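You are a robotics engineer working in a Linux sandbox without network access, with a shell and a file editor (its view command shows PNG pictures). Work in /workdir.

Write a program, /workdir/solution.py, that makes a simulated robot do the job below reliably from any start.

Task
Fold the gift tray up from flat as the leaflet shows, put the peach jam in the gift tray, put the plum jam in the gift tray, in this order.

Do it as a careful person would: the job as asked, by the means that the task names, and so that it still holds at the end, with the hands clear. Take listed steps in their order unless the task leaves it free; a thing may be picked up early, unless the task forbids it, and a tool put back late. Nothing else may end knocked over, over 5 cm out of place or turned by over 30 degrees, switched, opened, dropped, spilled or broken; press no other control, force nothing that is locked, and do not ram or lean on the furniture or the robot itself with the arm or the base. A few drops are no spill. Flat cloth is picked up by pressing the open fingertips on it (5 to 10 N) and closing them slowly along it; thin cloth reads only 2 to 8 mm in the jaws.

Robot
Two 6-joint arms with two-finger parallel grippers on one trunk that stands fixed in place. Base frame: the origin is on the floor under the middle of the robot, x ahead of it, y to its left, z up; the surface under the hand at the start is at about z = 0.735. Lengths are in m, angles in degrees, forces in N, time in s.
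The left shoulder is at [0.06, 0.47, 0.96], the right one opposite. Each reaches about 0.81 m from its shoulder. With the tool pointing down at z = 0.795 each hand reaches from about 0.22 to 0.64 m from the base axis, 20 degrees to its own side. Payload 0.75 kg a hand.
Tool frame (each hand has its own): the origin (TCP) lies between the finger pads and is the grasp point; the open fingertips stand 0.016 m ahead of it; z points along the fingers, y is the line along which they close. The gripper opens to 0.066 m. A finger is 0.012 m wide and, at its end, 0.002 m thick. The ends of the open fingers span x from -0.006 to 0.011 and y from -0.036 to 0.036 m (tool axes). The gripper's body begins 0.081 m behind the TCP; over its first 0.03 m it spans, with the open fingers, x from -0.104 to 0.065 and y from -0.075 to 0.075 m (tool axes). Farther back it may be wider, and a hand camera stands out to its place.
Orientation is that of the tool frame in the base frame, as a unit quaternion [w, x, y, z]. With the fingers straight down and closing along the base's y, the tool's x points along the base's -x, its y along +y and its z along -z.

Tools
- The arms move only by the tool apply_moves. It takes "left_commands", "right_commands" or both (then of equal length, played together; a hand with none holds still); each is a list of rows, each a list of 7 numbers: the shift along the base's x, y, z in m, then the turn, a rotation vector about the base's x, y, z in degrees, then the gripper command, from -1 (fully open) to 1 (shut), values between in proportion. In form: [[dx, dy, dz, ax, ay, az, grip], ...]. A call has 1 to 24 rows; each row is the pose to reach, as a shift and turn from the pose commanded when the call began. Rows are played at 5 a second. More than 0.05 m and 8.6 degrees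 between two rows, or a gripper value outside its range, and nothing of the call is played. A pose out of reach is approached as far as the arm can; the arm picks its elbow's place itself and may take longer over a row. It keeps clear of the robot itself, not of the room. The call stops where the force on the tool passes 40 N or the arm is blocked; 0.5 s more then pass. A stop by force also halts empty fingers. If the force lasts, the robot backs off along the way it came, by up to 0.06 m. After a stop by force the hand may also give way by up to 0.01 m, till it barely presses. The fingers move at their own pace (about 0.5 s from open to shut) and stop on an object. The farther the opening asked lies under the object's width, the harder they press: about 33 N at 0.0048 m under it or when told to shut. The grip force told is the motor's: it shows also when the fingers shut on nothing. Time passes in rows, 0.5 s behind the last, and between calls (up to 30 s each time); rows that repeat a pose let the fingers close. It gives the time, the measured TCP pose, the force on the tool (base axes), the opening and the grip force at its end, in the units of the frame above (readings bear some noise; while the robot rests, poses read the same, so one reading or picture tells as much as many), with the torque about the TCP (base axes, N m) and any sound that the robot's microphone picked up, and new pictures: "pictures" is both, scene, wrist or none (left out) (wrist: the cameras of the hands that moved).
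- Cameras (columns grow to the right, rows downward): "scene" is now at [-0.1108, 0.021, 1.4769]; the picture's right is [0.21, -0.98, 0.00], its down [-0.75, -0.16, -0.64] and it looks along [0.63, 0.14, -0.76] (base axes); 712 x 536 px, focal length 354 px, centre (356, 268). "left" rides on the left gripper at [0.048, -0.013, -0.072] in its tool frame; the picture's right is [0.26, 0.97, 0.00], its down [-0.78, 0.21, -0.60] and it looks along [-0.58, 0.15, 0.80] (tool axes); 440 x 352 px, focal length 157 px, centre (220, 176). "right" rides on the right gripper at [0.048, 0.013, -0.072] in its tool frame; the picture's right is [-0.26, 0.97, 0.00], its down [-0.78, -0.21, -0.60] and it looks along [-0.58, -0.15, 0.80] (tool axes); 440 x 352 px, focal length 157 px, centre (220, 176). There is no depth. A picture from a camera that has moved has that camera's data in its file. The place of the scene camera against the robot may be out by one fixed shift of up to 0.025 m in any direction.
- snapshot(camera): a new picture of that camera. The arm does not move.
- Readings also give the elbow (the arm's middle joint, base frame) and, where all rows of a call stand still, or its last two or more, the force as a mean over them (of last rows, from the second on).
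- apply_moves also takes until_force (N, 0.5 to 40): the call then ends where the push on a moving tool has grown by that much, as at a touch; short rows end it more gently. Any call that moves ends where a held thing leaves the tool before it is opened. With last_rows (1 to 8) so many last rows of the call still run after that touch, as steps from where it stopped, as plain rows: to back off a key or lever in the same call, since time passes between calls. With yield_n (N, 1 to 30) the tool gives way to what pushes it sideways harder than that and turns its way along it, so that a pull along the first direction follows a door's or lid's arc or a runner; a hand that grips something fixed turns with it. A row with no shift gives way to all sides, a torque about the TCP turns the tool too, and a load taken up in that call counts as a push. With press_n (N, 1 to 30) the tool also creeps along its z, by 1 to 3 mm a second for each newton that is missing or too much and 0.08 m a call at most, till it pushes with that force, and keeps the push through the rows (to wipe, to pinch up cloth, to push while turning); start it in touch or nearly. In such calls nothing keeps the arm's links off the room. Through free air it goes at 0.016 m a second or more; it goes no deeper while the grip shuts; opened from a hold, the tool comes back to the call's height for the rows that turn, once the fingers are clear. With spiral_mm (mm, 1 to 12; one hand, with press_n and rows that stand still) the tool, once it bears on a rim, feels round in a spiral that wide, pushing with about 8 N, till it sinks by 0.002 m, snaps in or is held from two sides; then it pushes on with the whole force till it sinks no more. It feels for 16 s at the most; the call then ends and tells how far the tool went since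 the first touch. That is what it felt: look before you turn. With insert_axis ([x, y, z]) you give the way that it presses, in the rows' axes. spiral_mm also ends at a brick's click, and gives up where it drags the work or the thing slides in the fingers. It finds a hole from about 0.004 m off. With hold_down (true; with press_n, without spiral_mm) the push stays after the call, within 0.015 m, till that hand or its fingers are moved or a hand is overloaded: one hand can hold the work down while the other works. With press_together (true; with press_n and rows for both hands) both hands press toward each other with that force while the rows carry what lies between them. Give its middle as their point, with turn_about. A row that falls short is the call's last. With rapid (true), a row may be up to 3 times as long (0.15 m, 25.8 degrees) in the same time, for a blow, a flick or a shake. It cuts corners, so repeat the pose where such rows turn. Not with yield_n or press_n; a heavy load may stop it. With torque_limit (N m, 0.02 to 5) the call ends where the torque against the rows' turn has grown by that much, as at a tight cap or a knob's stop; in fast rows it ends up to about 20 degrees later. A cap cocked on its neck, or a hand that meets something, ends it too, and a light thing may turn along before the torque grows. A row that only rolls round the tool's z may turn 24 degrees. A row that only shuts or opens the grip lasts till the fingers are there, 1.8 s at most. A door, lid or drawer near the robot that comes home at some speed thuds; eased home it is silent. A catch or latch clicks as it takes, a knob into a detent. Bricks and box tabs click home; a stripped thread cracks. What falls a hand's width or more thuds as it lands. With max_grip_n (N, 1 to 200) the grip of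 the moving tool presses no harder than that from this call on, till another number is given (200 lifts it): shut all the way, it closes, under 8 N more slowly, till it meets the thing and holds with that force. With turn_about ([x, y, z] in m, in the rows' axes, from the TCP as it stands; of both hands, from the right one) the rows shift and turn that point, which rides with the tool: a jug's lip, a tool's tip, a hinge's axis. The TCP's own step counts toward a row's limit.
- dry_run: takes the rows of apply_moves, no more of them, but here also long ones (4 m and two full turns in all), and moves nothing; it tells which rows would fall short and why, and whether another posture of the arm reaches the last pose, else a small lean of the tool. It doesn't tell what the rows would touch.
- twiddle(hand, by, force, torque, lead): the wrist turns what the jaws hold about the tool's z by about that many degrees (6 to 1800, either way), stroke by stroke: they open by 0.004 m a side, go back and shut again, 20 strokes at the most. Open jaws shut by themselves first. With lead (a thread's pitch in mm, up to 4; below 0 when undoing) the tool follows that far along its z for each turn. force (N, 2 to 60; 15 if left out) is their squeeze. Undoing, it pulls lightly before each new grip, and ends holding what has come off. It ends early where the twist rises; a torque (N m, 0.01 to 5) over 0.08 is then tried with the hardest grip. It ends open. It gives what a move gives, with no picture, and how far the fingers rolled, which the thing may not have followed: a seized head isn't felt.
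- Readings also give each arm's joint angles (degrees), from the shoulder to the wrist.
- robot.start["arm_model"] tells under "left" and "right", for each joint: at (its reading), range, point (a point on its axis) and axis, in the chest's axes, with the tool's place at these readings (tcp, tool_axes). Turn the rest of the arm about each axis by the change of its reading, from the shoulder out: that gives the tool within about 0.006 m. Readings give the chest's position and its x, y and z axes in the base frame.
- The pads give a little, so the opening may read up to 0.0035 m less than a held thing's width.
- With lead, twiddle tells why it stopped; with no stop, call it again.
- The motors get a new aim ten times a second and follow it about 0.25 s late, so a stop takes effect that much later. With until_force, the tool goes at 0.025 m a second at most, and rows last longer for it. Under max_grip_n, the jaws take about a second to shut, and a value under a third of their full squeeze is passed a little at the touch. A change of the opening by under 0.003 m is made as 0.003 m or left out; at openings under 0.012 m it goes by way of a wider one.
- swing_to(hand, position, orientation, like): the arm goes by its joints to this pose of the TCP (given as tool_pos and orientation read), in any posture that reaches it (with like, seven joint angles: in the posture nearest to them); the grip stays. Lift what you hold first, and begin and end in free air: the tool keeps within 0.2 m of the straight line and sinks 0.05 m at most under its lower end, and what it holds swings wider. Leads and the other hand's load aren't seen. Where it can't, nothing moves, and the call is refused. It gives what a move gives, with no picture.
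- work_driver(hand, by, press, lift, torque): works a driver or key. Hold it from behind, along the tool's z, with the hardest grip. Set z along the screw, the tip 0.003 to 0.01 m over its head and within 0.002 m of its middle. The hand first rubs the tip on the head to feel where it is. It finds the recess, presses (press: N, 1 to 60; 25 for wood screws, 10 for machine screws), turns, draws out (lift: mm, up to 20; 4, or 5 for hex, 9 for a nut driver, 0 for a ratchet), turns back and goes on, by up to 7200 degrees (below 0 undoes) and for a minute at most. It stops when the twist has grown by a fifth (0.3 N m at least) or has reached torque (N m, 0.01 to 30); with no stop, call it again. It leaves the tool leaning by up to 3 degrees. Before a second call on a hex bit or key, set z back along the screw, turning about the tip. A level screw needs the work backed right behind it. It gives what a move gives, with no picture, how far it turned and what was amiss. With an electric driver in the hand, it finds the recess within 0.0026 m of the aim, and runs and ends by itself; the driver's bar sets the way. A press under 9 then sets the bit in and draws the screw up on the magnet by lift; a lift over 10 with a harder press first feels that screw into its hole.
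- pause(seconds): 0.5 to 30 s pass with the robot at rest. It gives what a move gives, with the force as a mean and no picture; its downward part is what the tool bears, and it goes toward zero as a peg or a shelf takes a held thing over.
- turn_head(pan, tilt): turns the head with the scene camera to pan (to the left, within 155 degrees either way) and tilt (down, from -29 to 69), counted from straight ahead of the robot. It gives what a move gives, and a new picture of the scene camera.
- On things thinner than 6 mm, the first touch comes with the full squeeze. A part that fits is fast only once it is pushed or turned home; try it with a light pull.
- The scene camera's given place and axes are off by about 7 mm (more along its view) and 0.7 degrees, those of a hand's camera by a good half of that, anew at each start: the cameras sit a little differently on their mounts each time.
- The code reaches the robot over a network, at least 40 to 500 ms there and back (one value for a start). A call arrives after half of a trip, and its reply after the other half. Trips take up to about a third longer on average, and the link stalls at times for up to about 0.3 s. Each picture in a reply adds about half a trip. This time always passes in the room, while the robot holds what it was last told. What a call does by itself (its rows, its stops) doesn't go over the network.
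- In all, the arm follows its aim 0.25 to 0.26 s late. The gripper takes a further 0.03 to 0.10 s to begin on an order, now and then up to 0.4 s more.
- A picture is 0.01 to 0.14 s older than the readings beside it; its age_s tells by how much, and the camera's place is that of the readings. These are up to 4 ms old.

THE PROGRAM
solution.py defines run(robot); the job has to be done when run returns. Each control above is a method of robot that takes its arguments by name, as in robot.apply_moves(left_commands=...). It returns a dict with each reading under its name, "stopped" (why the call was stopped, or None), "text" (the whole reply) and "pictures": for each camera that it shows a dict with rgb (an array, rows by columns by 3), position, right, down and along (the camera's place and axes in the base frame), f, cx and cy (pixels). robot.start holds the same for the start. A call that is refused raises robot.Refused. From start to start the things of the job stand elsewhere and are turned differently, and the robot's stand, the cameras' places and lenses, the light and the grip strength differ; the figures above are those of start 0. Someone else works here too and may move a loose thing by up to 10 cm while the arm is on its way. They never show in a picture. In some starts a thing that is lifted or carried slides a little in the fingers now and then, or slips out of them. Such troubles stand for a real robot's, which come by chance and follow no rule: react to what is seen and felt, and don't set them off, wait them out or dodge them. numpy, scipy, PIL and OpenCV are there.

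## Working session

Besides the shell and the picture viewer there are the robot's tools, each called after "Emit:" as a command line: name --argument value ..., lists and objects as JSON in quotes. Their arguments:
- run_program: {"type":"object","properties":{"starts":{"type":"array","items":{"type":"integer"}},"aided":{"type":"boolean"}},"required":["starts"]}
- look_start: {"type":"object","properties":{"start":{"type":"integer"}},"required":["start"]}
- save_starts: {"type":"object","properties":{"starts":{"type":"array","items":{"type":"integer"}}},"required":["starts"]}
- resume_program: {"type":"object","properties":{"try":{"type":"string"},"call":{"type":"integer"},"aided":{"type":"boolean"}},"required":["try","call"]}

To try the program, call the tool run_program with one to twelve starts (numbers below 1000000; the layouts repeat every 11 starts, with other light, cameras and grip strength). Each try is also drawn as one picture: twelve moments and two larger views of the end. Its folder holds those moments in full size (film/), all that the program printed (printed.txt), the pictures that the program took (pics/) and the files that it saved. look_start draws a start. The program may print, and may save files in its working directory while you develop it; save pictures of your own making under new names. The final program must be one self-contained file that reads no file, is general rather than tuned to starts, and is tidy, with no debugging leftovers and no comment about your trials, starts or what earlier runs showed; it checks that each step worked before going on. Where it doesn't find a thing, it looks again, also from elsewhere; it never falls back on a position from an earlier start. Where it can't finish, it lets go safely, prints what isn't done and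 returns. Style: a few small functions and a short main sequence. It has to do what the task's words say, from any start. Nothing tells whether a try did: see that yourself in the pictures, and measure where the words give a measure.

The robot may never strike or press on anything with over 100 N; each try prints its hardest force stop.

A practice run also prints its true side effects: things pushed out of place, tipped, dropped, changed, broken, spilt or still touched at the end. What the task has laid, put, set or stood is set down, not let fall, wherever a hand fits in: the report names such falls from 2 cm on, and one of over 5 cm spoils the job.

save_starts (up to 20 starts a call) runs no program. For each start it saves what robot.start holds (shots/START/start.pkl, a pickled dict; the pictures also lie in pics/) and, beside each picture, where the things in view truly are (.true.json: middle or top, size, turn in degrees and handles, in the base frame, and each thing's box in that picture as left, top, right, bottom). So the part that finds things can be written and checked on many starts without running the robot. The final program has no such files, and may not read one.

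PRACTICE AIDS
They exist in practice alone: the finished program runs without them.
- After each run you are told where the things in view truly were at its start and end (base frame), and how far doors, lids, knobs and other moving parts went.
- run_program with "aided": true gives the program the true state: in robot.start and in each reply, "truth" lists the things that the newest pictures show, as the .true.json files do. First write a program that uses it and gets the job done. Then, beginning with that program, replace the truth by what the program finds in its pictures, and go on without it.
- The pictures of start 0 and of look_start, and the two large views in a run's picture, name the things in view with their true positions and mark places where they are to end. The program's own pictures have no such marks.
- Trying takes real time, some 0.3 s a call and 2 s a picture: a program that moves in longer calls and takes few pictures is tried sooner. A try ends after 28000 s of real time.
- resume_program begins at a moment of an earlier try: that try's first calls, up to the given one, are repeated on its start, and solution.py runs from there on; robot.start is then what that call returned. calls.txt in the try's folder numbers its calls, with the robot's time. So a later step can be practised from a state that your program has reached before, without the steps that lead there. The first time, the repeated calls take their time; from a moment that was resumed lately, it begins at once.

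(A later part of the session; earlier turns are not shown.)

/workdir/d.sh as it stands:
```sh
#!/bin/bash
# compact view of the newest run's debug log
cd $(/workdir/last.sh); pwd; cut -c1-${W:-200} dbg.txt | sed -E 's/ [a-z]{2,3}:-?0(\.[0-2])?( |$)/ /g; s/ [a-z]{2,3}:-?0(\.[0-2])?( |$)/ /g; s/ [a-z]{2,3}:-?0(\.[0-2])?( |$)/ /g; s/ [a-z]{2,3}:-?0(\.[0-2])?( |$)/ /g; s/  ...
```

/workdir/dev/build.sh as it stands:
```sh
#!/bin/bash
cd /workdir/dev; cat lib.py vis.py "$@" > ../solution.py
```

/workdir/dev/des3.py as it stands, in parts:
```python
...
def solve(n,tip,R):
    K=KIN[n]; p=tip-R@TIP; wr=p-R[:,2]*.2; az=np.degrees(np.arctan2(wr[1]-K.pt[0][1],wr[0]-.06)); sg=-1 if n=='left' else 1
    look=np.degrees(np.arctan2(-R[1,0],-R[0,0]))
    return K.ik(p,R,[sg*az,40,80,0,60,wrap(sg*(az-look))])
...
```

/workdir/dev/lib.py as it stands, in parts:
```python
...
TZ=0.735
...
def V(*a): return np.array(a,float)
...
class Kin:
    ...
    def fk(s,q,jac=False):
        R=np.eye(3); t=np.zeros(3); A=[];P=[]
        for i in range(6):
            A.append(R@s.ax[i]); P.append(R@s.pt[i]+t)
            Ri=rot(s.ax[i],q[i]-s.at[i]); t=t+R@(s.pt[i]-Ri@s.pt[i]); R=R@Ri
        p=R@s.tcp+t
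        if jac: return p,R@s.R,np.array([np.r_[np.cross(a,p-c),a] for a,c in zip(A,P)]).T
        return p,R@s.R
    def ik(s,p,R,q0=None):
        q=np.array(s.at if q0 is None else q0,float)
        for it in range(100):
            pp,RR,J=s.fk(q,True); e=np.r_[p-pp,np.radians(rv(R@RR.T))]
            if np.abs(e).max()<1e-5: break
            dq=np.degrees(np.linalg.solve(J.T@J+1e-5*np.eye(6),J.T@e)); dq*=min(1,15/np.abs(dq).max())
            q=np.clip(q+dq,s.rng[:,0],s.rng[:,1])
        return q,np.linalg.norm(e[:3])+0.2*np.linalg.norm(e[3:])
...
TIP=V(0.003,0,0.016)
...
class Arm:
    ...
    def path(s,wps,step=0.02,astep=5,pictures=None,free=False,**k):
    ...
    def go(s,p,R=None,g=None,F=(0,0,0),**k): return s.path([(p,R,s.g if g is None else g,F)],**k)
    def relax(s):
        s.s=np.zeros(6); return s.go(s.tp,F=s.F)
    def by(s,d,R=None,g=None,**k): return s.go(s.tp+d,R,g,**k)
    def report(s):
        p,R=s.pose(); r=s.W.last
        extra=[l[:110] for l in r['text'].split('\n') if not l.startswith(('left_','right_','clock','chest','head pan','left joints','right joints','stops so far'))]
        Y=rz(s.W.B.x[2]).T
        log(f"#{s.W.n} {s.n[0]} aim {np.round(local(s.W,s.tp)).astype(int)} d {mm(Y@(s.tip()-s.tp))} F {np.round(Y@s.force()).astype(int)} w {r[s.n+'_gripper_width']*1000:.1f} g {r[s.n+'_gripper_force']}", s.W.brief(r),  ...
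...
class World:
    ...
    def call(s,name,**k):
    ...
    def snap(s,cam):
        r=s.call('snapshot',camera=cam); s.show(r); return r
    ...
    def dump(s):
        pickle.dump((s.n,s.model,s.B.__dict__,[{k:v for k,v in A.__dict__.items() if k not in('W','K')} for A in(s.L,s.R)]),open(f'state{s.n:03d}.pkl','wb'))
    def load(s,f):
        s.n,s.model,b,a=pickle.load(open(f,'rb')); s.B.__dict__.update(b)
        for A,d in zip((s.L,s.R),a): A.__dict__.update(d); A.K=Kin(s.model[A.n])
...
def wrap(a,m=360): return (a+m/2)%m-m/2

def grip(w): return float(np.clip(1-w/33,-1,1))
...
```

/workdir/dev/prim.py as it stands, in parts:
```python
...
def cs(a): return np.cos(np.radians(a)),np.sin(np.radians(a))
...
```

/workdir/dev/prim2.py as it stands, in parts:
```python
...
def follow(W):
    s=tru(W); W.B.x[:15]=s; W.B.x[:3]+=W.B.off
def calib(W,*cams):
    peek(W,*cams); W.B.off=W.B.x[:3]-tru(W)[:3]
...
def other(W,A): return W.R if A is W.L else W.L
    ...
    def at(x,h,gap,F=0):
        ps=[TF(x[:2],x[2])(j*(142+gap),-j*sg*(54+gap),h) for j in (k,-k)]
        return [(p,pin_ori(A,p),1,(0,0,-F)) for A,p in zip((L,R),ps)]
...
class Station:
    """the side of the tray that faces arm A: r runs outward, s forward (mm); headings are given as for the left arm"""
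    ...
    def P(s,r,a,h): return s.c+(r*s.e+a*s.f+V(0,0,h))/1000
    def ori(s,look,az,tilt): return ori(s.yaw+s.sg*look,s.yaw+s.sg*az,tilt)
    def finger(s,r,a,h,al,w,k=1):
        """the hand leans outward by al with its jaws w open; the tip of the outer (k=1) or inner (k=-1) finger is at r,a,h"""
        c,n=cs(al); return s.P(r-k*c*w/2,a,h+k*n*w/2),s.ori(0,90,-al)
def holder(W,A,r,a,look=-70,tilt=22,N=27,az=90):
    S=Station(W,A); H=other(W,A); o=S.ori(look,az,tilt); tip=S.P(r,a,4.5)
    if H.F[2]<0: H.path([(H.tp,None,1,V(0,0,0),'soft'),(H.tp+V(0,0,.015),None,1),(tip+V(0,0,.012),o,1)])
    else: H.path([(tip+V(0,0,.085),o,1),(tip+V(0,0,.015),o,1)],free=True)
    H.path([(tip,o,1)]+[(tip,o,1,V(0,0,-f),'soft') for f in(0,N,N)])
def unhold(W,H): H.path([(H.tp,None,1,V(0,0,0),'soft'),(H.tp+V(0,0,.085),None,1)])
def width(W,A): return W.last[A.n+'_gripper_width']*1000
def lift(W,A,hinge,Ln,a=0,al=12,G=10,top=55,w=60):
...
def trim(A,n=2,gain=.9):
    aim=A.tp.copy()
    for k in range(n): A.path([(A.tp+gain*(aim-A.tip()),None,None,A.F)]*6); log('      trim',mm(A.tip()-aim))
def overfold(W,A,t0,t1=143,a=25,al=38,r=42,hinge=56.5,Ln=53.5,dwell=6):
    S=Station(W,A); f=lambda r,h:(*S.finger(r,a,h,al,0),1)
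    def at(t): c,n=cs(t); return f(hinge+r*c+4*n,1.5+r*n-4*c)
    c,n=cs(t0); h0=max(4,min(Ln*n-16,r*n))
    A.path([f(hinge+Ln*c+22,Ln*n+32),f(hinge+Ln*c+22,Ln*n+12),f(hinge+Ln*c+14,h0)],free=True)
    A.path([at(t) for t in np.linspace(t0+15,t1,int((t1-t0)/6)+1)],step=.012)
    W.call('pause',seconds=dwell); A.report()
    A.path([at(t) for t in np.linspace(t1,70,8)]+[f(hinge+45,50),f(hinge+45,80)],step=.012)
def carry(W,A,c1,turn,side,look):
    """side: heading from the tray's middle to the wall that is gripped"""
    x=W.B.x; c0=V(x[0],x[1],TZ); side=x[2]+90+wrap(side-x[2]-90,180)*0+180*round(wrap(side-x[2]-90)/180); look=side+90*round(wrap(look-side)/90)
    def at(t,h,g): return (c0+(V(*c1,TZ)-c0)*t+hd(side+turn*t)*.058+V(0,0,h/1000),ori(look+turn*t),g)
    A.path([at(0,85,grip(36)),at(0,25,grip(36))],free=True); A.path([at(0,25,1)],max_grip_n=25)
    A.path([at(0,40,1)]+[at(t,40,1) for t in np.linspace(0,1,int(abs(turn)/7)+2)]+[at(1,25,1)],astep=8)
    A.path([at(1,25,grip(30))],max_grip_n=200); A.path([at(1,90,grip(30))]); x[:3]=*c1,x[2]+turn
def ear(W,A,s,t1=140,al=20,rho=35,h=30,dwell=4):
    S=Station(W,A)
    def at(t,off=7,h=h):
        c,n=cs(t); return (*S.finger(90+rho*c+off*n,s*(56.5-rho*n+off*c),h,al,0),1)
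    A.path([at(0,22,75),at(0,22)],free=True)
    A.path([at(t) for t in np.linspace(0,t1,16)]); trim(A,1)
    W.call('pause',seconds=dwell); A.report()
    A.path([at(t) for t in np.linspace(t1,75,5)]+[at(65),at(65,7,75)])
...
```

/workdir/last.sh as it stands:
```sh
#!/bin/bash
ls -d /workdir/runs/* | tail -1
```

```bash
cd /workdir/dev; python3 - <<'E'
s=open('prim2.py').read()
s=s.replace("return (c0+(V(*c1,TZ)-c0)*t+hd","return (c0+(V(*c1,TZ)-c0)*t**3+V(.02*np.sin(np.pi*t),0,0)+hd")
open('prim2.py','w').write(s)
E
cat > e25.py <<'E'
def run(robot):
    W=World(robot); L,R=W.L,W.R; B=W.B
    W.load('/workdir/runs/035_start0/state066.pkl'); follow(W)
    L.by(V(0,.08,0))
    holder(W,L,-8,-15,N=15); overfold(W,L,70); unhold(W,R); follow(W)
    L.go(V(.36,.15,.9),ori(0,-90,15)); R.go(V(.4,-.14,.85),ori(0))
    carry(W,R,(.33,-.11),90-B.x[2],-90,0); follow(W); S=Station(W,L)
    R.go(S.P(-10,0,90),S.ori(-90,90,22),g=1); L.go(S.P(150,0,90),S.ori(0,90,-20),g=1); L.go(S.P(150,0,70));  calib(W,'left','right','scene'); W.dump()
    holder(W,L,-10,0,look=-90,N=20); ear(W,L,1); ear(W,L,-1); W.snap('scene'); W.dump()
E
./build.sh prim.py prim2.py e25.py
```

```text
(no output)
```

Emit:
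resume_program --try "035_start0" --call 66 --aided true

```text
start 0: the program crashed; ended at 200 s after 15 calls; force stops 0; side effects: none; picture: runs/038_start0/film.png
truly, at the start (base frame, m): gift tray middle [0.42, -0.012, 0.736], turned -66.0 degrees; peach jam middle [0.559, 0.241, 0.782], turned 71.0 degrees; gift tray inside top [0.423, -0.01, 0.738], turned -66.0 degrees; plum jam middle [0.461, 0.292, 0.782], turned 51.0 degrees; gift tray front wall middle [0.344, -0.047, 0.736], turned to -0.0 degrees (shut 90.0, open 0.0); gift tray right front ear middle [0.393, -0.15, 0.736], turned to -0.0 degrees (shut 90.0, open 0.0); gift tray left front ear middle [0.298, 0.058, 0.736], turned to -0.0 degrees (shut 90.0, open 0.0); gift tray right outer wall middle [0.469, -0.121, 0.736], turned to 0.0 degrees (shut 90.0, open 0.0); gift tray left outer wall middle [0.37, 0.097, 0.736], turned to 0.0 degrees (shut 90.0, open 0.0); gift tray right wall top middle [0.482, -0.148, 0.736], turned to -0.0 degrees (shut 90.0, open 0.0); gift tray back wall middle [0.495, 0.022, 0.736], turned to -0.0 degrees (shut 90.0, open 0.0); gift tray left wall top middle [0.358, 0.124, 0.736], turned to -0.0 degrees (shut 90.0, open 0.0); gift tray right inner wall middle [0.494, -0.175, 0.736], turned to -0.0 degrees (shut 90.0, open 0.0); gift tray right back ear middle [0.542, -0.083, 0.736], turned to -0.0 degrees (shut 90.0, open 0.0); gift tray left back ear middle [0.447, 0.126, 0.736], turned to 0.0 degrees (shut 90.0, open 0.0); gift tray left inner wall middle [0.345, 0.151, 0.736], turned to -0.0 degrees (shut 90.0, open 0.0)
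truly, at the end (base frame, m): gift tray middle [0.333, -0.108, 0.736], turned 90.0 degrees; peach jam middle [0.559, 0.241, 0.782], turned 71.0 degrees; gift tray inside top [0.329, -0.108, 0.738], turned 90.0 degrees; plum jam middle [0.461, 0.292, 0.782], turned 51.0 degrees; gift tray front wall middle [0.395, -0.108, 0.763], turned to 78.6 degrees (shut 90.0, open 0.0); gift tray right front ear middle [0.394, 0.007, 0.761], turned to -1.1 degrees (shut 90.0, open 0.0); gift tray back wall middle [0.272, -0.109, 0.763], turned to 80.0 degrees (shut 90.0, open 0.0); gift tray left front ear middle [0.395, -0.223, 0.761], turned to -1.1 degrees (shut 90.0, open 0.0); gift tray right outer wall middle [0.332, 0.012, 0.737], turned to 0.2 degrees (shut 90.0, open 0.0); gift tray left outer wall middle [0.333, -0.228, 0.737], turned to 0.6 degrees (shut 90.0, open 0.0); gift tray right back ear middle [0.271, 0.006, 0.761], turned to -1.1 degrees (shut 90.0, open 0.0); gift tray left back ear middle [0.272, -0.223, 0.761], turned to -1.1 degrees (shut 90.0, open 0.0); gift tray right wall top middle [0.332, 0.042, 0.737], turned to -0.1 degrees (shut 90.0, open 0.0); gift tray left wall top middle [0.333, -0.258, 0.737], turned to -0.1 degrees (shut 90.0, open 0.0); gift tray right inner wall middle [0.332, 0.071, 0.737], turned to 0.1 degrees (shut 90.0, open 0.0); gift tray left inner wall middle [0.334, -0.287, 0.737], turned to 0.0 degrees (shut 90.0, open 0.0)
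truly, parts that move: gift tray front wall turns from 90 (shut) to 0 (open) degrees: -0 at the start, -0 to 88.7 on the way, 78.6 at the end; gift tray right front ear turns from 90 (shut) to 0 (open) degrees: -0 at the start, -1.1 to -0 on the way, -1.1 at the end; gift tray left front ear turns from 90 (shut) to 0 (open) degrees: -0 at the start, -1.1 to -0 on the way, -1.1 at the end; gift tray right outer wall turns from 90 (shut) to 0 (open) degrees: 0 at the start, 0 to 0.3 on the way, 0.2 at the end; gift tray left outer wall turns from 90 (shut) to 0 (open) degrees: 0 at the start, 0 to 0.6 on the way, 0.6 at the end; gift tray right wall top turns from 90 (shut) to 0 (open) degrees: -0 at the start, -0.1 to -0 on the way, -0.1 at the end; gift tray back wall turns from 90 (shut) to 0 (open) degrees: -0 at the start, -0 to 136.1 on the way, 80 at the end; gift tray left wall top turns from 90 (shut) to 0 (open) degrees: -0 at the start, -0.1 to -0 on the way, -0.1 at the end
Traceback (most recent call last):
  File "solution.py", line 536, in run
    R.go(S.P(-10,0,90),S.ori(-90,90,22),g=1); L.go(S.P(150,0,90),S.ori(0,90,-20),g=1); L.go(S.P(150,0,70));  calib(W,'left','right','scene'); W.dump()
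    ~~~~^^^^^^^^^^^^^^^^^^^^^^^^^^^^^^^^^^^^
  File "solution.py", line 107, in go
    def go(s,p,R=None,g=None,F=(0,0,0),**k): return s.path([(p,R,s.g if g is None else g,F)],**k)
                                                    ~~~~~~^^^^^^^^^^^^^^^^^^^^^^^^^^^^^^^^^^^^^^^
  File "solution.py", line 99, in path
    rows=s.rows(wps,step,astep)
  File "solution.py", line 81, in rows
    if e>1e-3: log('  UNREACHABLE',s.n,mm(pi),round(e,4),q1); raise RuntimeError('unreachable')
                                                              ^^^^^^^^^^^^^^^^^^^^^^^^^^^^^^^^^
RuntimeError: unreachable
```

```bash
cd /workdir; W=170 ./d.sh | tail -n +10
```

```text
#75 l aim [-95 196 165] d [1.9 -0.9 0.6] F [11 -6 -2] w 0.0 g 25.8 | [421 -56] -9 bw:80.4 fw:77.5
#76 r aim [-8 -84 115] d [0.2 -0.2 -2.2] F [10 12 -4] w 0.0 g 25.5 | [421 -56] -9 bw:80.4 fw:77.5
#77 r aim [0 -58 25] d [-0.7 -0.9 -0.4] F [2 4 4] w 36.0 g 0.1 | [421 -56] -9 bw:80.4 fw:77.5
#78 r aim [0 -58 25] d [-0.8 -0.4 -2.3] F [-2 -2 6] w 2.0 g 32.9 | [421 -56] -9 bw:80.1 fw:88.7
#79 r aim [-25 -56 25] d [0.5 -0.5 1.] F [2 4 4] w 1.6 g 33.0 | [333 -108] 90 tilt1 bw:80 fw:88.3
#80 r aim [-25 -56 25] d [-0.2 -1.3 -2.3] F [-2 -4 2] w 29.6 g 0.0 | [333 -108] 90 bw:80 fw:78.6
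#81 r aim [-25 -56 90] d [0.2 -0.5 -2.7] F [0 -2 -7] w 29.6 g 0.1 | [333 -108] 90 bw:80 fw:78.6
 UNREACHABLE right [348.9 -117.8 825.] 0.0144 [48.1569 19.237 111.7161 10.7278 30.2652 -175.]
81 199.9 s apply_moves
    rows=s.rows(wps,step,astep)
  File "solution.py", line 81, in rows
    if e>1e-3: log('  UNREACHABLE',s.n,mm(pi),round(e,4),q1); raise RuntimeError('unreachable')
                                                              ^^^^^^^^^^^^^^^^^^^^^^^^^^^^^^^^^
RuntimeError: unreachable
```

```bash
cd /workdir/dev; python3 - <<'E'
s=open('lib.py').read()
s=s.replace("    def relax(s):","""    def solve(s,tip,R):
        wr=tip-R[:,2]*.2; az=np.degrees(np.arctan2(wr[1]-s.sg*.47,wr[0]-.06)); look=np.degrees(np.arctan2(-R[1,0],-R[0,0]))
        return s.K.ik(tip-R@TIP,R,[-s.sg*az,40,80,0,60,wrap(-s.sg*(az-look))])
    def way(s,p,R,g=None):
        q,e=s.solve(p,R); n=int(np.abs(q-s.q).max()/30)+1
        return [(s.tp+(p-s.tp)*t,s.K.fk(s.q+(q-s.q)*t)[1],g) for t in np.arange(1,n)/n]+[(p,R,g)]
    def travel(s,p,R,g=None,**k): return s.path(s.way(p,R,g),step=.03,astep=7.5,**k)
    def relax(s):""")
open('lib.py','w').write(s)
E
cat > e25.py <<'E'
def run(robot):
    W=World(robot); L,R=W.L,W.R; B=W.B
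    W.load('/workdir/runs/035_start0/state066.pkl'); follow(W)
    L.by(V(0,.08,0))
    holder(W,L,-8,-15,N=15); overfold(W,L,70); unhold(W,R); follow(W)
    L.go(V(.36,.15,.9),ori(0,-90,15)); R.go(V(.4,-.14,.85),ori(0))
    carry(W,R,(.33,-.11),90-B.x[2],-90,0); follow(W); S=Station(W,L)
    R.travel(S.P(-10,0,90),S.ori(-90,90,22),g=1); L.travel(S.P(150,0,90),S.ori(0,90,-20),g=1); L.go(S.P(150,0,70));  calib(W,'left','right','scene'); W.dump()
    holder(W,L,-10,0,look=-90,N=20); ear(W,L,1); ear(W,L,-1); W.snap('scene'); W.dump()
E
./build.sh prim.py prim2.py e25.py
```

```text
(no output)
```

Emit:
resume_program --try "035_start0" --call 66 --aided true

```text
start 0: the program crashed; ended at 237 s after 31 calls; force stops 1, the hardest at 40 N; side effects: gift tray back is still touched; picture: runs/039_start0/film.png
truly, at the start (base frame, m): gift tray middle [0.42, -0.012, 0.736], turned -66.0 degrees; peach jam middle [0.559, 0.241, 0.782], turned 71.0 degrees; gift tray inside top [0.423, -0.01, 0.738], turned -66.0 degrees; plum jam middle [0.461, 0.292, 0.782], turned 51.0 degrees; gift tray front wall middle [0.344, -0.047, 0.736], turned to -0.0 degrees (shut 90.0, open 0.0); gift tray right front ear middle [0.393, -0.15, 0.736], turned to -0.0 degrees (shut 90.0, open 0.0); gift tray left front ear middle [0.298, 0.058, 0.736], turned to -0.0 degrees (shut 90.0, open 0.0); gift tray right outer wall middle [0.469, -0.121, 0.736], turned to 0.0 degrees (shut 90.0, open 0.0); gift tray left outer wall middle [0.37, 0.097, 0.736], turned to 0.0 degrees (shut 90.0, open 0.0); gift tray right wall top middle [0.482, -0.148, 0.736], turned to -0.0 degrees (shut 90.0, open 0.0); gift tray back wall middle [0.495, 0.022, 0.736], turned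 to -0.0 degrees (shut 90.0, open 0.0); gift tray left wall top middle [0.358, 0.124, 0.736], turned to -0.0 degrees (shut 90.0, open 0.0); gift tray right inner wall middle [0.494, -0.175, 0.736], turned to -0.0 degrees (shut 90.0, open 0.0); gift tray right back ear middle [0.542, -0.083, 0.736], turned to -0.0 degrees (shut 90.0, open 0.0); gift tray left back ear middle [0.447, 0.126, 0.736], turned to 0.0 degrees (shut 90.0, open 0.0); gift tray left inner wall middle [0.345, 0.151, 0.736], turned to -0.0 degrees (shut 90.0, open 0.0)
truly, at the end (base frame, m): gift tray middle [0.346, -0.115, 0.736], turned 83.0 degrees; peach jam middle [0.559, 0.241, 0.782], turned 71.0 degrees; gift tray inside top [0.342, -0.115, 0.738], turned 83.0 degrees; plum jam middle [0.461, 0.292, 0.782], turned 51.0 degrees; gift tray right back ear middle [0.312, 0.005, 0.761], turned to 1.1 degrees (shut 90.0, open 0.0); gift tray back wall middle [0.298, -0.109, 0.762], turned to 105.8 degrees (shut 90.0, open 0.0); gift tray front wall middle [0.41, -0.123, 0.762], turned to 73.9 degrees (shut 90.0, open 0.0); gift tray right outer wall middle [0.362, 0.004, 0.737], turned to 0.3 degrees (shut 90.0, open 0.0); gift tray right wall top middle [0.365, 0.033, 0.737], turned to 1.0 degrees (shut 90.0, open 0.0); gift tray right front ear middle [0.398, -0.027, 0.767], turned to 81.5 degrees (shut 90.0, open 0.0); gift tray left outer wall middle [0.331, -0.234, 0.737], turned to 0.9 degrees (shut 90.0, open 0.0); gift tray left back ear middle [0.282, -0.223, 0.761], turned to -0.8 degrees (shut 90.0, open 0.0); gift tray right inner wall middle [0.369, 0.063, 0.738], turned to 0.1 degrees (shut 90.0, open 0.0); gift tray left front ear middle [0.395, -0.237, 0.761], turned to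 -1.1 degrees (shut 90.0, open 0.0); gift tray left wall top middle [0.328, -0.264, 0.737], turned to -0.1 degrees (shut 90.0, open 0.0); gift tray left inner wall middle [0.324, -0.293, 0.738], turned to 0.0 degrees (shut 90.0, open 0.0)
truly, parts that move: gift tray front wall turns from 90 (shut) to 0 (open) degrees: -0 at the start, -0 to 89 on the way, 73.9 at the end; gift tray right front ear turns from 90 (shut) to 0 (open) degrees: -0 at the start, -1.1 to 140.2 on the way, 81.5 at the end; gift tray left front ear turns from 90 (shut) to 0 (open) degrees: -0 at the start, -1.1 to -0 on the way, -1.1 at the end; gift tray right outer wall turns from 90 (shut) to 0 (open) degrees: 0 at the start, 0 to 0.3 on the way, 0.3 at the end; gift tray left outer wall turns from 90 (shut) to 0 (open) degrees: 0 at the start, 0 to 0.9 on the way, 0.9 at the end; gift tray right wall top turns from 90 (shut) to 0 (open) degrees: -0 at the start, -0.1 to 1 on the way, 1 at the end; gift tray back wall turns from 90 (shut) to 0 (open) degrees: -0 at the start, -0 to 137 on the way, 105.8 at the end; gift tray left wall top turns from 90 (shut) to 0 (open) degrees: -0 at the start, -0.1 to -0 on the way, -0.1 at the end
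Traceback (most recent call last):
  File "solution.py", line 544, in run
    holder(W,L,-10,0,look=-90,N=20); ear(W,L,1); ear(W,L,-1); W.snap('scene'); W.dump()
                                                 ~~~^^^^^^^^
  File "solution.py", line 525, in ear
    A.path([at(t) for t in np.linspace(0,t1,16)]); trim(A,1)
    ~~~~~~^^^^^^^^^^^^^^^^^^^^^^^^^^^^^^^^^^^^^^^
  File "solution.py", line 105, in path
    if not s.took(ch[-1],r,free): break
           ~~~~~~^^^^^^^^^^^^^^^
  File "solution.py", line 92, in took
    s.report(); raise RuntimeError('stopped')
                ^^^^^^^^^^^^^^^^^^^^^^^^^^^^^
RuntimeError: stopped
```

```bash
cd /workdir; W=190 ./d.sh | tail -n +17
```

```text
#82 r aim [-9 -6 90] d [0. -0.7 -1.6] F [9 -9 -4] w 0.0 g 26.1 | [332 -109] 91 bw:80.5 fw:78.6
#83 r aim [-10 0 90] d [0.3 0.4 -0.8] F [9 -9 -3] w 0.0 g 26.0 | [332 -109] 91 bw:80.5 fw:78.6
#84 l aim [150 0 90] d [0.4 -1. 1.8] F [9 6 3] w 0.0 g 26.2 | [332 -109] 91 bw:80.5 fw:78.6
#85 l aim [150 0 70] d [-1.3 -1.2 1.5] F [-3 -2 4] w 0.0 g 25.7 | [332 -109] 91 bw:80.5 fw:78.6
 LOOK ('left', 'right', 'scene') 475 703 [333.1 -111.] 89.9 w+:80~0 w-:78~1 [0.1 -0.4 -0. 2.2 -1. 0.4] [-0.6 -0.2 -0.2 -0.2 1.7 3.2]
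 TRUTH | [332 -109] 91 bw:80.5 fw:78.6
 tip in tray left [147.6 0.4 71.1]
 tip in tray right [-10. -0.4 90.7]
#89 r aim [-10 0 20] d [0.7 0.9 1.1] F [1 -3 4] w 0.0 g 25.4 | [332 -109] 91 bw:80.5 fw:78.6
#90 r aim [-10 0 4] d [1.1 1.7 1.7] F [-2 6 20] w 0.0 g 25.8 | [333 -109] 91 bw:80.5 fw:78.6
#91 l aim [125 -78 30] d [1.3 -0.7 -0.5] F [1 1 4] w 0.0 g 26.0 | [333 -109] 91 bw:80.5 fw:78.6
#92 l aim [68 -29 30] d [0.8 -1.2 1.] F [15 10 3] w 0.0 g 25.7 | [333 -109] 91 bw:80.5 fw:81.5 rfe:139
#93 l aim [67 -28 29] d [-0.1 -2.2 0.7] F [13 9 4] w 0.0 g 25.6 | [333 -109] 91 bw:80.5 fw:80.7 rfe:140
 trim [1.1 -0.8 -0.2]
#94 l aim [67 -28 29] d [-0.9 -2.5 0.8] F [9 6 2] w 0.0 g 26.2 | [333 -109] 91 bw:80.5 fw:79.4 rfe:139
#95 l aim [111 -28 75] d [-0. -1.2 1.2] F [1 2 -6] w 0.0 g 25.8 | [333 -109] 91 bw:80.5 fw:73.9 rfe:81.5
#96 l aim [125 78 30] d [-2. -1.4 3.] F [-3 -1 4] w 0.0 g 25.9 | [333 -109] 91 bw:80.5 fw:73.9 rfe:81.5
#97 l aim [68 29 30] d [20.3 5.8 -8.3] F [-10 -4 -2] w 0.0 g 25.5 | [346 -115] 83 bw:106 fw:73.9 rfe:81.5 stopped in row 15 (left hand): the force on the tool passed its limit at 40 N (t
97 236.8 s apply_moves
           ~~~~~~^^^^^^^^^^^^^^^
  File "solution.py", line 92, in took
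    s.report(); raise RuntimeError('stopped')
                ^^^^^^^^^^^^^^^^^^^^^^^^^^^^^
RuntimeError: stopped
```

```bash
cd /workdir/dev; python3 - <<'E'
s=open('prim2.py').read()
s=s.replace("def ear(W,A,s,t1=140,al=20,rho=35,h=30,dwell=4):","""def prop(W,A,r=-10,N=20,tilt=22):
    S=Station(W,A); H=other(W,A); o=S.ori(-90,90,tilt); tip=S.P(r,0,4.5)
    H.path([(tip+V(0,0,.085),o,grip(40)),(tip+V(0,0,.015),o,grip(40))],free=True)
    H.path([(tip+V(0,0,.008),o,-1)]*3+[(tip,o,-1)]+[(tip,o,-1,V(0,0,-f),'soft') for f in(0,N,N)])
def ear(W,A,s,t1=140,al=20,rho=40,h=25,dwell=4):""")
s=s.replace("    A.path([at(t) for t in np.linspace(0,t1,16)]); trim(A,1)\n","    for ts in np.linspace(0,t1,16).reshape(-1,2): A.path([at(t) for t in ts])\n")
s=s.replace("H.path([(H.tp,None,1,V(0,0,0),'soft'),(H.tp+V(0,0,.085),None,1)])","H.path([(H.tp,None,None,V(0,0,0),'soft'),(H.tp+V(0,0,.085),None,None)])")
open('prim2.py','w').write(s)
E
cat > e26.py <<'E'
def run(robot):
    W=World(robot); L,R=W.L,W.R; B=W.B
    W.load('/workdir/runs/039_start0/state088.pkl'); follow(W)
    prop(W,L); ear(W,L,-1); ear(W,L,1); W.snap('scene'); W.dump()
E
./build.sh prim.py prim2.py e26.py
```

```text
(no output)
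```

Emit:
resume_program --try "039_start0" --call 88 --aided true

```text
start 0: the program ran to its end; ended at 249 s after 25 calls; force stops 0; side effects: gift tray is still touched; picture: runs/040_start0/film.png
truly, at the start (base frame, m): gift tray middle [0.42, -0.012, 0.736], turned -66.0 degrees; peach jam middle [0.559, 0.241, 0.782], turned 71.0 degrees; gift tray inside top [0.423, -0.01, 0.738], turned -66.0 degrees; plum jam middle [0.461, 0.292, 0.782], turned 51.0 degrees; gift tray front wall middle [0.344, -0.047, 0.736], turned to -0.0 degrees (shut 90.0, open 0.0); gift tray right front ear middle [0.393, -0.15, 0.736], turned to -0.0 degrees (shut 90.0, open 0.0); gift tray left front ear middle [0.298, 0.058, 0.736], turned to -0.0 degrees (shut 90.0, open 0.0); gift tray right outer wall middle [0.469, -0.121, 0.736], turned to 0.0 degrees (shut 90.0, open 0.0); gift tray left outer wall middle [0.37, 0.097, 0.736], turned to 0.0 degrees (shut 90.0, open 0.0); gift tray right wall top middle [0.482, -0.148, 0.736], turned to -0.0 degrees (shut 90.0, open 0.0); gift tray back wall middle [0.495, 0.022, 0.736], turned to -0.0 degrees (shut 90.0, open 0.0); gift tray left wall top middle [0.358, 0.124, 0.736], turned to -0.0 degrees (shut 90.0, open 0.0); gift tray right inner wall middle [0.494, -0.175, 0.736], turned to -0.0 degrees (shut 90.0, open 0.0); gift tray right back ear middle [0.542, -0.083, 0.736], turned to -0.0 degrees (shut 90.0, open 0.0); gift tray left back ear middle [0.447, 0.126, 0.736], turned to 0.0 degrees (shut 90.0, open 0.0); gift tray left inner wall middle [0.345, 0.151, 0.736], turned to -0.0 degrees (shut 90.0, open 0.0)
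truly, at the end (base frame, m): gift tray middle [0.334, -0.108, 0.736], turned 91.0 degrees; peach jam middle [0.559, 0.241, 0.782], turned 71.0 degrees; gift tray inside top [0.33, -0.108, 0.738], turned 91.0 degrees; plum jam middle [0.461, 0.292, 0.782], turned 51.0 degrees; gift tray right front ear middle [0.373, -0.012, 0.767], turned to 79.1 degrees (shut 90.0, open 0.0); gift tray back wall middle [0.272, -0.109, 0.763], turned to 77.9 degrees (shut 90.0, open 0.0); gift tray front wall middle [0.398, -0.107, 0.762], turned to 74.1 degrees (shut 90.0, open 0.0); gift tray right back ear middle [0.295, -0.014, 0.766], turned to 79.1 degrees (shut 90.0, open 0.0); gift tray right outer wall middle [0.332, 0.012, 0.737], turned to 0.1 degrees (shut 90.0, open 0.0); gift tray right wall top middle [0.332, 0.042, 0.737], turned to -0.1 degrees (shut 90.0, open 0.0); gift tray left outer wall middle [0.336, -0.228, 0.737], turned to 0.4 degrees (shut 90.0, open 0.0); gift tray right inner wall middle [0.332, 0.072, 0.737], turned to 0.1 degrees (shut 90.0, open 0.0); gift tray left back ear middle [0.274, -0.223, 0.761], turned to -0.8 degrees (shut 90.0, open 0.0); gift tray left front ear middle [0.4, -0.221, 0.761], turned to -1.1 degrees (shut 90.0, open 0.0); gift tray left wall top middle [0.337, -0.257, 0.737], turned to -0.1 degrees (shut 90.0, open 0.0); gift tray left inner wall middle [0.337, -0.287, 0.737], turned to 0.0 degrees (shut 90.0, open 0.0)
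truly, parts that move: gift tray front wall turns from 90 (shut) to 0 (open) degrees: -0 at the start, -0 to 89 on the way, 74.1 at the end; gift tray right front ear turns from 90 (shut) to 0 (open) degrees: -0 at the start, -1.1 to 137.3 on the way, 79.1 at the end; gift tray left front ear turns from 90 (shut) to 0 (open) degrees: -0 at the start, -1.1 to -0 on the way, -1.1 at the end; gift tray right outer wall turns from 90 (shut) to 0 (open) degrees: 0 at the start, 0 to 0.3 on the way, 0.1 at the end; gift tray left outer wall turns from 90 (shut) to 0 (open) degrees: 0 at the start, 0 to 0.5 on the way, 0.4 at the end; gift tray right wall top turns from 90 (shut) to 0 (open) degrees: -0 at the start, -0.1 to -0 on the way, -0.1 at the end; gift tray back wall turns from 90 (shut) to 0 (open) degrees: -0 at the start, -0 to 137 on the way, 77.9 at the end; gift tray left wall top turns from 90 (shut) to 0 (open) degrees: -0 at the start, -0.1 to -0 on the way, -0.1 at the end
```

```bash
cd /workdir; W=190 ./d.sh
```

```text
/workdir/runs/040_start0
#89 r aim [-10 0 20] d [1.1 0.7 1.6] F [1 -3 4] w 40.0 g 0.0 | [332 -109] 91 bw:80.5 fw:78.6
#90 r aim [-10 0 4] d [0.6 0.4 1.8] F [-5 4 24] w 65.6 g 0.1 | [334 -108] 91 bw:80.5 fw:78.5
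#91 l aim [130 78 25] d [-2. -0.5 2.7] F [-2 -2 3] w 0.0 g 26.0 | [334 -108] 91 bw:80.5 fw:78.5
#92 l aim [131 57 25] d [-3.5 2.5 1.5] F [10 7 4] w 0.0 g 25.3 | [334 -108] 91 bw:85.5 fw:78.5 rbe:20.1
#93 l aim [129 44 25] d [-2.1 1.2 1.5] F [10 8 4] w 0.0 g 26.1 | [334 -108] 91 bw:85.6 fw:78.5 rbe:37.9
#94 l aim [122 32 25] d [-1.1 0.6 0.9] F [10 8 3] w 0.0 g 25.0 | [334 -108] 91 bw:86 fw:78.5 rbe:52.8
#95 l aim [113 23 25] d [-0.5 0.5 0.6] F [11 9 3] w 0.0 g 25.9 | [334 -108] 91 bw:86 fw:78.5 rbe:67.4
#96 l aim [101 18 25] d [0.6 -0.6 0.5] F [13 8 2] w 0.0 g 26.1 | [334 -108] 91 bw:86 fw:78.5 rbe:81.1
#97 l aim [88 16 25] d [0.7 -0.3 0.2] F [12 7 3] w 0.0 g 25.7 | [334 -108] 91 bw:86 fw:78.5 rbe:98.7
#98 l aim [75 19 25] d [1.6 -1. -0.] F [13 7 3] w 0.0 g 25.7 | [334 -108] 91 bw:85.5 fw:78.5 rbe:118
#99 l aim [64 25 25] d [0.5 -2.3 -0.2] F [14 7 3] w 0.0 g 25.6 | [334 -108] 91 bw:83.8 fw:78.5 rbe:137
#100 l aim [64 25 25] d [-0.2 -2.4 -0.3] F [7 3 2] w 0.0 g 25.3 | [334 -108] 91 bw:82.7 fw:78.5 rbe:137
#101 l aim [113 23 75] d [0.4 -2.2 0.6] F [0 1 -7] w 0.0 g 25.7 | [334 -108] 91 bw:77.9 fw:78.5 rbe:79.1
#102 l aim [130 -78 25] d [0.2 0.2 -0.8] F [-1 -1 4] w 0.0 g 26.1 | [334 -108] 91 bw:77.9 fw:78.5 rbe:79.1
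#103 l aim [131 -57 25] d [2. -3.2 -1.] F [-11 -13 -6] w 0.0 g 25.7 | [334 -108] 91 bw:77.9 fw:84.8 rbe:79.1 rfe:14.9
#104 l aim [129 -44 25] d [0.5 -2.9 0.5] F [-11 -11 -6] w 0.0 g 26.0 | [334 -108] 91 bw:77.9 fw:86.7 rbe:79.1 rfe:31.4
#105 l aim [122 -32 25] d [1.1 -3.8 1.3] F [-12 -12 -6] w 0.0 g 26.1 | [334 -108] 91 bw:77.9 fw:86.7 rbe:79.1 rfe:46.8
#106 l aim [113 -23 25] d [-0.2 -3.3 1.9] F [11 8 4] w 0.0 g 26.0 | [334 -108] 91 bw:77.9 fw:86.7 rbe:79.1 rfe:65.5
#107 l aim [101 -18 25] d [0.8 -2.9 1.] F [14 7 4] w 0.0 g 25.9 | [334 -108] 91 bw:77.9 fw:86.7 rbe:79.1 rfe:80.1
#108 l aim [88 -16 25] d [1.6 -3.1 1.] F [14 9 2] w 0.0 g 25.1 | [334 -108] 91 bw:77.9 fw:86.6 rbe:79.1 rfe:99.6
#109 l aim [75 -19 25] d [1.1 -1.8 0.6] F [14 9 3] w 0.0 g 25.7 | [334 -108] 91 bw:77.9 fw:83 rbe:79.1 rfe:122
#110 l aim [64 -25 25] d [0.9 -1.3 -0.1] F [15 8 4] w 0.0 g 26.2 | [334 -108] 91 bw:77.9 fw:77.1 rbe:79.1 rfe:137
#111 l aim [64 -25 25] d [-0.1 -1.4 -0.1] F [10 7 2] w 0.0 g 25.8 | [334 -108] 91 bw:77.9 fw:76 rbe:79.1 rfe:137
#112 l aim [113 -23 75] d [-0.3 -2.2 0.7] F [-1 0 -6] w 0.0 g 25.9 | [334 -108] 91 bw:77.9 fw:74.1 rbe:79.1 rfe:79.1
 TRUTH | [334 -108] 91 bw:77.9 fw:74.1 rbe:79.1 rfe:79.1
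113 249.0 s snapshot
```

```bash
cd /workdir/dev; cat >> prim2.py <<'E'
def flap_tip(W,S):
    o=W.B.x[9:12] if S.side==0 else W.B.x[12:15]; t=np.cumsum(o)
    return 93.2+np.dot([53.2,6.7,51],cs(t)[0]),1.5+np.dot([53.2,6.7,51],cs(t)[1])
def roll(W,A,split=1):
    S=Station(W,A); f=lambda r,h,al,w:(*S.finger(r,0,h,al,w,-1),grip(w))
    r,h=flap_tip(W,S); t0=np.degrees(np.arctan2(h,r-93))
    A.path([f(r+22,h+15,35,0),f(r+14,h-20,35,0)],free=True)
    wp=[f(93+90*cs(t)[0]+3,90*cs(t)[1],35,0) for t in np.linspace(t0+5,90,8)]
    A.path(wp)
    wp=[]
    for t in np.arange(100,256,10):
        c,n=cs(t); r,h=90+38*c+2.5*n,55+38*n-2.5*c; al=np.interp(t,[90,180,255],[35,25,0]); back=np.interp(t,[90,140,175],[105,110,95.5])
        wp.append(f(r,h,al,(back-r)/cs(al)[0]))
    for i in range(0,len(wp),split): A.path(wp[i:i+split],step=.012)
    for G in(8,16,30): A.path([(*S.finger(89.5,0,19,0,0),1)]*3,max_grip_n=G)
    A.path([(A.tp,None,grip(40))],max_grip_n=200); A.by(V(0,0,.065))
E
cat > e27.py <<'E'
def run(robot):
    W=World(robot); L,R=W.L,W.R; B=W.B
    W.load('/workdir/runs/040_start0/state113.pkl'); follow(W); W.quiet=False
    for k in range(2):
        lift(W,L,93.2,110.8,0,al=12+8*k,G=5,top=65); follow(W)
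        if B.x[9]>20: break
    W.snap('scene'); W.dump(); roll(W,L); W.snap('scene'); W.snap('left'); W.dump()
E
./build.sh prim.py prim2.py e27.py
```

```text
(no output)
```

Emit:
resume_program --try "040_start0" --call 113 --aided true

```text
start 0: the program crashed; ended at 286 s after 18 calls; force stops 1, the hardest at 40 N; side effects: gift tray is still touched; picture: runs/041_start0/film.png
truly, at the start (base frame, m): gift tray middle [0.42, -0.012, 0.736], turned -66.0 degrees; peach jam middle [0.559, 0.241, 0.782], turned 71.0 degrees; gift tray inside top [0.423, -0.01, 0.738], turned -66.0 degrees; plum jam middle [0.461, 0.292, 0.782], turned 51.0 degrees; gift tray front wall middle [0.344, -0.047, 0.736], turned to -0.0 degrees (shut 90.0, open 0.0); gift tray right front ear middle [0.393, -0.15, 0.736], turned to -0.0 degrees (shut 90.0, open 0.0); gift tray left front ear middle [0.298, 0.058, 0.736], turned to -0.0 degrees (shut 90.0, open 0.0); gift tray right outer wall middle [0.469, -0.121, 0.736], turned to 0.0 degrees (shut 90.0, open 0.0); gift tray left outer wall middle [0.37, 0.097, 0.736], turned to 0.0 degrees (shut 90.0, open 0.0); gift tray right wall top middle [0.482, -0.148, 0.736], turned to -0.0 degrees (shut 90.0, open 0.0); gift tray back wall middle [0.495, 0.022, 0.736], turned to -0.0 degrees (shut 90.0, open 0.0); gift tray left wall top middle [0.358, 0.124, 0.736], turned to -0.0 degrees (shut 90.0, open 0.0); gift tray right inner wall middle [0.494, -0.175, 0.736], turned to -0.0 degrees (shut 90.0, open 0.0); gift tray right back ear middle [0.542, -0.083, 0.736], turned to -0.0 degrees (shut 90.0, open 0.0); gift tray left back ear middle [0.447, 0.126, 0.736], turned to 0.0 degrees (shut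 90.0, open 0.0); gift tray left inner wall middle [0.345, 0.151, 0.736], turned to -0.0 degrees (shut 90.0, open 0.0)
truly, at the end (base frame, m): gift tray middle [0.335, -0.107, 0.736], turned 91.0 degrees; peach jam middle [0.559, 0.241, 0.782], turned 71.0 degrees; gift tray inside top [0.331, -0.107, 0.738], turned 91.0 degrees; plum jam middle [0.461, 0.292, 0.782], turned 51.0 degrees; gift tray right inner wall middle [0.333, 0.071, 0.744], turned to 3.0 degrees (shut 90.0, open 0.0); gift tray back wall middle [0.273, -0.108, 0.763], turned to 77.8 degrees (shut 90.0, open 0.0); gift tray front wall middle [0.399, -0.107, 0.762], turned to 74.1 degrees (shut 90.0, open 0.0); gift tray right wall top middle [0.333, 0.042, 0.737], turned to 9.6 degrees (shut 90.0, open 0.0); gift tray left outer wall middle [0.337, -0.227, 0.737], turned to 0.4 degrees (shut 90.0, open 0.0); gift tray right outer wall middle [0.333, 0.013, 0.737], turned to 0.2 degrees (shut 90.0, open 0.0); gift tray left back ear middle [0.275, -0.223, 0.761], turned to -0.8 degrees (shut 90.0, open 0.0); gift tray left front ear middle [0.401, -0.221, 0.761], turned to -1.0 degrees (shut 90.0, open 0.0); gift tray right back ear middle [0.296, -0.013, 0.766], turned to 79.0 degrees (shut 90.0, open 0.0); gift tray right front ear middle [0.374, -0.012, 0.767], turned to 79.1 degrees (shut 90.0, open 0.0); gift tray left wall top middle [0.337, -0.257, 0.737], turned to -0.1 degrees (shut 90.0, open 0.0); gift tray left inner wall middle [0.338, -0.287, 0.737], turned to 0.0 degrees (shut 90.0, open 0.0)
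truly, parts that move: gift tray front wall turns from 90 (shut) to 0 (open) degrees: -0 at the start, -0 to 86.7 on the way, 74.1 at the end; gift tray right front ear turns from 90 (shut) to 0 (open) degrees: -0 at the start, -1.1 to 137.3 on the way, 79.1 at the end; gift tray left front ear turns from 90 (shut) to 0 (open) degrees: -0 at the start, -1.1 to -0 on the way, -1 at the end; gift tray right outer wall turns from 90 (shut) to 0 (open) degrees: 0 at the start, 0 to 4.1 on the way, 0.2 at the end; gift tray left outer wall turns from 90 (shut) to 0 (open) degrees: 0 at the start, 0 to 0.5 on the way, 0.4 at the end; gift tray right wall top turns from 90 (shut) to 0 (open) degrees: -0 at the start, -0.3 to 25.7 on the way, 9.6 at the end; gift tray back wall turns from 90 (shut) to 0 (open) degrees: -0 at the start, -0 to 86 on the way, 77.8 at the end; gift tray left wall top turns from 90 (shut) to 0 (open) degrees: -0 at the start, -0.1 to -0 on the way, -0.1 at the end
Traceback (most recent call last):
  File "solution.py", line 562, in run
    W.snap('scene'); W.dump(); roll(W,L); W.snap('scene'); W.snap('left'); W.dump()
                               ~~~~^^^^^
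  File "solution.py", line 546, in roll
    A.path([f(r+22,h+15,35,0),f(r+14,h-20,35,0)],free=True)
    ~~~~~~^^^^^^^^^^^^^^^^^^^^^^^^^^^^^^^^^^^^^^^^^^^^^^^^^
  File "solution.py", line 105, in path
    if not s.took(ch[-1],r,free): break
           ~~~~~~^^^^^^^^^^^^^^^
  File "solution.py", line 92, in took
    s.report(); raise RuntimeError('stopped')
                ^^^^^^^^^^^^^^^^^^^^^^^^^^^^^
RuntimeError: stopped
```

```bash
cd /workdir; W=220 ./d.sh
```

```text
/workdir/runs/041_start0
#114 l aim [181 0 31] d [-0.7 -0.3 1.7] F [-2 -1 4] w 60.0 g 0.1 | [334 -108] 91 bw:77.9 fw:74.1 rbe:79.1 rfe:79.1
#115 l aim [181 0 16] d [0.3 -0.3 0.3] F [-3 -1 4] w 60.0 g 0.1 | [334 -108] 91 bw:77.9 fw:74.1 rbe:79.1 rfe:79.1
#116 l aim [181 0 7] d [1. -0.4 1.] F [6 5 12] w 60.4 g 0.1 | [334 -108] 91 bw:77.9 fw:74.1 rbe:79.1 rfe:79.1
#117 l aim [181 0 7] d [4.6 -0.7 -0.5] F [7 4 17] w 50.4 g 2.5 | [334 -107] 91 bw:77.9 fw:74.1 rbe:79.1 rfe:79.1
#118 l aim [179 0 6] d [6.3 -1. 0.2] F [16 7 18] w 48.0 g 5.0 | [334 -107] 91 bw:77.9 fw:74.1 rbe:79.1 rfe:79.1
#119 l aim [171 0 47] d [-6.8 -0.9 3.9] F [2 1 -7] w 28.8 g 0.1 | [335 -107] 91 bw:77.9 fw:74.1 rbe:79.1 rfe:79.1
#120 l aim [168 0 54] d [-7.6 -1. 4.4] F [0 0 -8] w 0.0 g 8.1 | [335 -107] 91 bw:77.9 fw:74.1 rbe:79.1 rfe:79.1
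#121 l aim [208 0 64] d [-0.7 1.1 -1.6] F [-10 -9 -4] w 66.0 g 0.0 | [335 -107] 91 bw:77.9 fw:74.1 rbe:79.1 rfe:79.1
#122 l aim [182 0 35] d [-0.5 -0.1 0.9] F [-2 -1 4] w 60.0 g 0.0 | [335 -107] 91 bw:77.9 fw:74.1 rbe:79.1 rfe:79.1
#123 l aim [182 0 20] d [0. -0.6 0.1] F [-1 -1 3] w 60.0 g 0.1 | [335 -107] 91 bw:77.9 fw:74.1 rbe:79.1 rfe:79.1
#124 l aim [182 0 11] d [0.4 0.5 1.2] F [6 4 12] w 60.0 g 0.8 | [335 -107] 91 bw:77.9 fw:74.1 rbe:79.1 rfe:79.1
#125 l aim [182 0 11] d [6.3 -0.2 -4.1] F [11 4 15] w 30.8 g 3.2 | [335 -108] 91 bw:77.9 fw:74.1 rbe:79.1 rfe:79.1
#126 l aim [190 0 6] d [0.8 -0.5 -0.1] F [12 6 18] w 26.0 g 5.0 | [335 -108] 91 bw:77.9 fw:74.1 rbe:79.1 rfe:79.1
#127 l aim [182 0 48] d [-3.3 -0.6 1.8] F [5 3 -6] w 14.8 g 1.1 | [335 -108] 91 bw:77.9 fw:74.1 rbe:79 rfe:79.1 riw:17.5 row:4.1 rwt:25.7
#128 l aim [178 0 54] d [-5.8 -1.7 4.6] F [1 0 -8] w 0.0 g 25.6 | [335 -108] 91 bw:77.9 fw:74.1 rbe:79 rfe:79.1 riw:3 rwt:9.5
#129 l aim [218 0 64] d [1.3 2.8 -1.9] F [-5 -4 -6] w 66.0 g 0.1 | [335 -108] 91 bw:77.8 fw:74.1 rbe:79 rfe:79.1 riw:3 rwt:9.5
 TRUTH | [335 -108] 91 bw:77.8 fw:74.1 rbe:79 rfe:79.1 riw:3 rwt:9.5
#131 l aim [217 0 -6] d [-2.6 -2.5 10.6] F [-2 -2 -1] w 0.0 g 0.1 | [335 -107] 91 bw:77.8 fw:74.1 rbe:79 rfe:79.1 riw:3 rwt:9.6 stopped in row 5 (left hand): the force on the tool passed its limit at 40 N (the readin
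131 286.4 s apply_moves
           ~~~~~~^^^^^^^^^^^^^^^
  File "solution.py", line 92, in took
    s.report(); raise RuntimeError('stopped')
                ^^^^^^^^^^^^^^^^^^^^^^^^^^^^^
RuntimeError: stopped
```

```bash
cd /workdir/dev; cat > e28.py <<'E'
def run(robot):
    W=World(robot); L,R=W.L,W.R; B=W.B
    W.load('/workdir/runs/041_start0/state130.pkl'); follow(W); A=L
    S=Station(W,A); f=lambda r,h,al=28,w=60:(*S.finger(r,0,h,al,w),grip(w))
    A.path([f(212,25),f(212,4)],free=True); A.path([f(198,4)])
    for t in np.arange(8,96,8):
        rho=np.interp(t,[0,30,90],[105,92,75]); c,n=cs(t)
        A.path([f(93+rho*c,rho*n,np.interp(t,[30,90],[28,20]),66)],step=.01)
    W.call('pause',seconds=4); A.report(); W.snap('scene')
    A.path([f(120,80,20,66),f(150,90,20,66),f(150,130,20,66)]);  W.snap('scene'); W.dump()
E
./build.sh prim.py prim2.py e28.py
```

```text
(no output)
```

Emit:
resume_program --try "041_start0" --call 130 --aided true

```text
start 0: the program ran to its end; ended at 306 s after 17 calls; force stops 0; side effects: gift tray is still touched; picture: runs/042_start0/film.png
truly, at the start (base frame, m): gift tray middle [0.42, -0.012, 0.736], turned -66.0 degrees; peach jam middle [0.559, 0.241, 0.782], turned 71.0 degrees; gift tray inside top [0.423, -0.01, 0.738], turned -66.0 degrees; plum jam middle [0.461, 0.292, 0.782], turned 51.0 degrees; gift tray front wall middle [0.344, -0.047, 0.736], turned to -0.0 degrees (shut 90.0, open 0.0); gift tray right front ear middle [0.393, -0.15, 0.736], turned to -0.0 degrees (shut 90.0, open 0.0); gift tray left front ear middle [0.298, 0.058, 0.736], turned to -0.0 degrees (shut 90.0, open 0.0); gift tray right outer wall middle [0.469, -0.121, 0.736], turned to 0.0 degrees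 (shut 90.0, open 0.0); gift tray left outer wall middle [0.37, 0.097, 0.736], turned to 0.0 degrees (shut 90.0, open 0.0); gift tray right wall top middle [0.482, -0.148, 0.736], turned to -0.0 degrees (shut 90.0, open 0.0); gift tray back wall middle [0.495, 0.022, 0.736], turned to -0.0 degrees (shut 90.0, open 0.0); gift tray left wall top middle [0.358, 0.124, 0.736], turned to -0.0 degrees (shut 90.0, open 0.0); gift tray right inner wall middle [0.494, -0.175, 0.736], turned to -0.0 degrees (shut 90.0, open 0.0); gift tray right back ear middle [0.542, -0.083, 0.736], turned to -0.0 degrees (shut 90.0, open 0.0); gift tray left back ear middle [0.447, 0.126, 0.736], turned to 0.0 degrees (shut 90.0, open 0.0); gift tray left inner wall middle [0.345, 0.151, 0.736], turned to -0.0 degrees (shut 90.0, open 0.0)
truly, at the end (base frame, m): gift tray middle [0.335, -0.108, 0.736], turned 91.0 degrees; peach jam middle [0.559, 0.241, 0.782], turned 71.0 degrees; gift tray inside top [0.331, -0.108, 0.738], turned 91.0 degrees; plum jam middle [0.461, 0.292, 0.782], turned 51.0 degrees; gift tray back wall middle [0.273, -0.108, 0.763], turned to 77.8 degrees (shut 90.0, open 0.0); gift tray front wall middle [0.399, -0.107, 0.762], turned to 74.1 degrees (shut 90.0, open 0.0); gift tray left outer wall middle [0.337, -0.227, 0.737], turned to 0.4 degrees (shut 90.0, open 0.0); gift tray right inner wall middle [0.333, 0.045, 0.791], turned to 6.1 degrees (shut 90.0, open 0.0); gift tray left back ear middle [0.275, -0.223, 0.761], turned to -0.8 degrees (shut 90.0, open 0.0); gift tray left front ear middle [0.401, -0.221, 0.761], turned to -1.0 degrees (shut 90.0, open 0.0); gift tray right back ear middle [0.296, -0.013, 0.766], turned to 79.0 degrees (shut 90.0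, open 0.0); gift tray right front ear middle [0.374, -0.012, 0.767], turned to 79.1 degrees (shut 90.0, open 0.0); gift tray right wall top middle [0.333, 0.034, 0.764], turned to 37.0 degrees (shut 90.0, open 0.0); gift tray left wall top middle [0.338, -0.257, 0.737], turned to -0.1 degrees (shut 90.0, open 0.0); gift tray right outer wall middle [0.334, 0.01, 0.749], turned to 27.2 degrees (shut 90.0, open 0.0); gift tray left inner wall middle [0.338, -0.287, 0.737], turned to 0.0 degrees (shut 90.0, open 0.0)
truly, parts that move: gift tray front wall turns from 90 (shut) to 0 (open) degrees: -0 at the start, -0 to 74.1 on the way, 74.1 at the end; gift tray right front ear turns from 90 (shut) to 0 (open) degrees: -0 at the start, -0 to 79.1 on the way, 79.1 at the end; gift tray left front ear turns from 90 (shut) to 0 (open) degrees: -0 at the start, -1.1 to -0 on the way, -1 at the end; gift tray right outer wall turns from 90 (shut) to 0 (open) degrees: 0 at the start, 0 to 53.6 on the way, 27.2 at the end; gift tray left outer wall turns from 90 (shut) to 0 (open) degrees: 0 at the start, 0 to 0.4 on the way, 0.4 at the end; gift tray right wall top turns from 90 (shut) to 0 (open) degrees: -0 at the start, -0.3 to 67.1 on the way, 37 at the end; gift tray back wall turns from 90 (shut) to 0 (open) degrees: -0 at the start, -0 to 77.9 on the way, 77.8 at the end; gift tray left wall top turns from 90 (shut) to 0 (open) degrees: -0 at the start, -0.1 to -0 on the way, -0.1 at the end
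```

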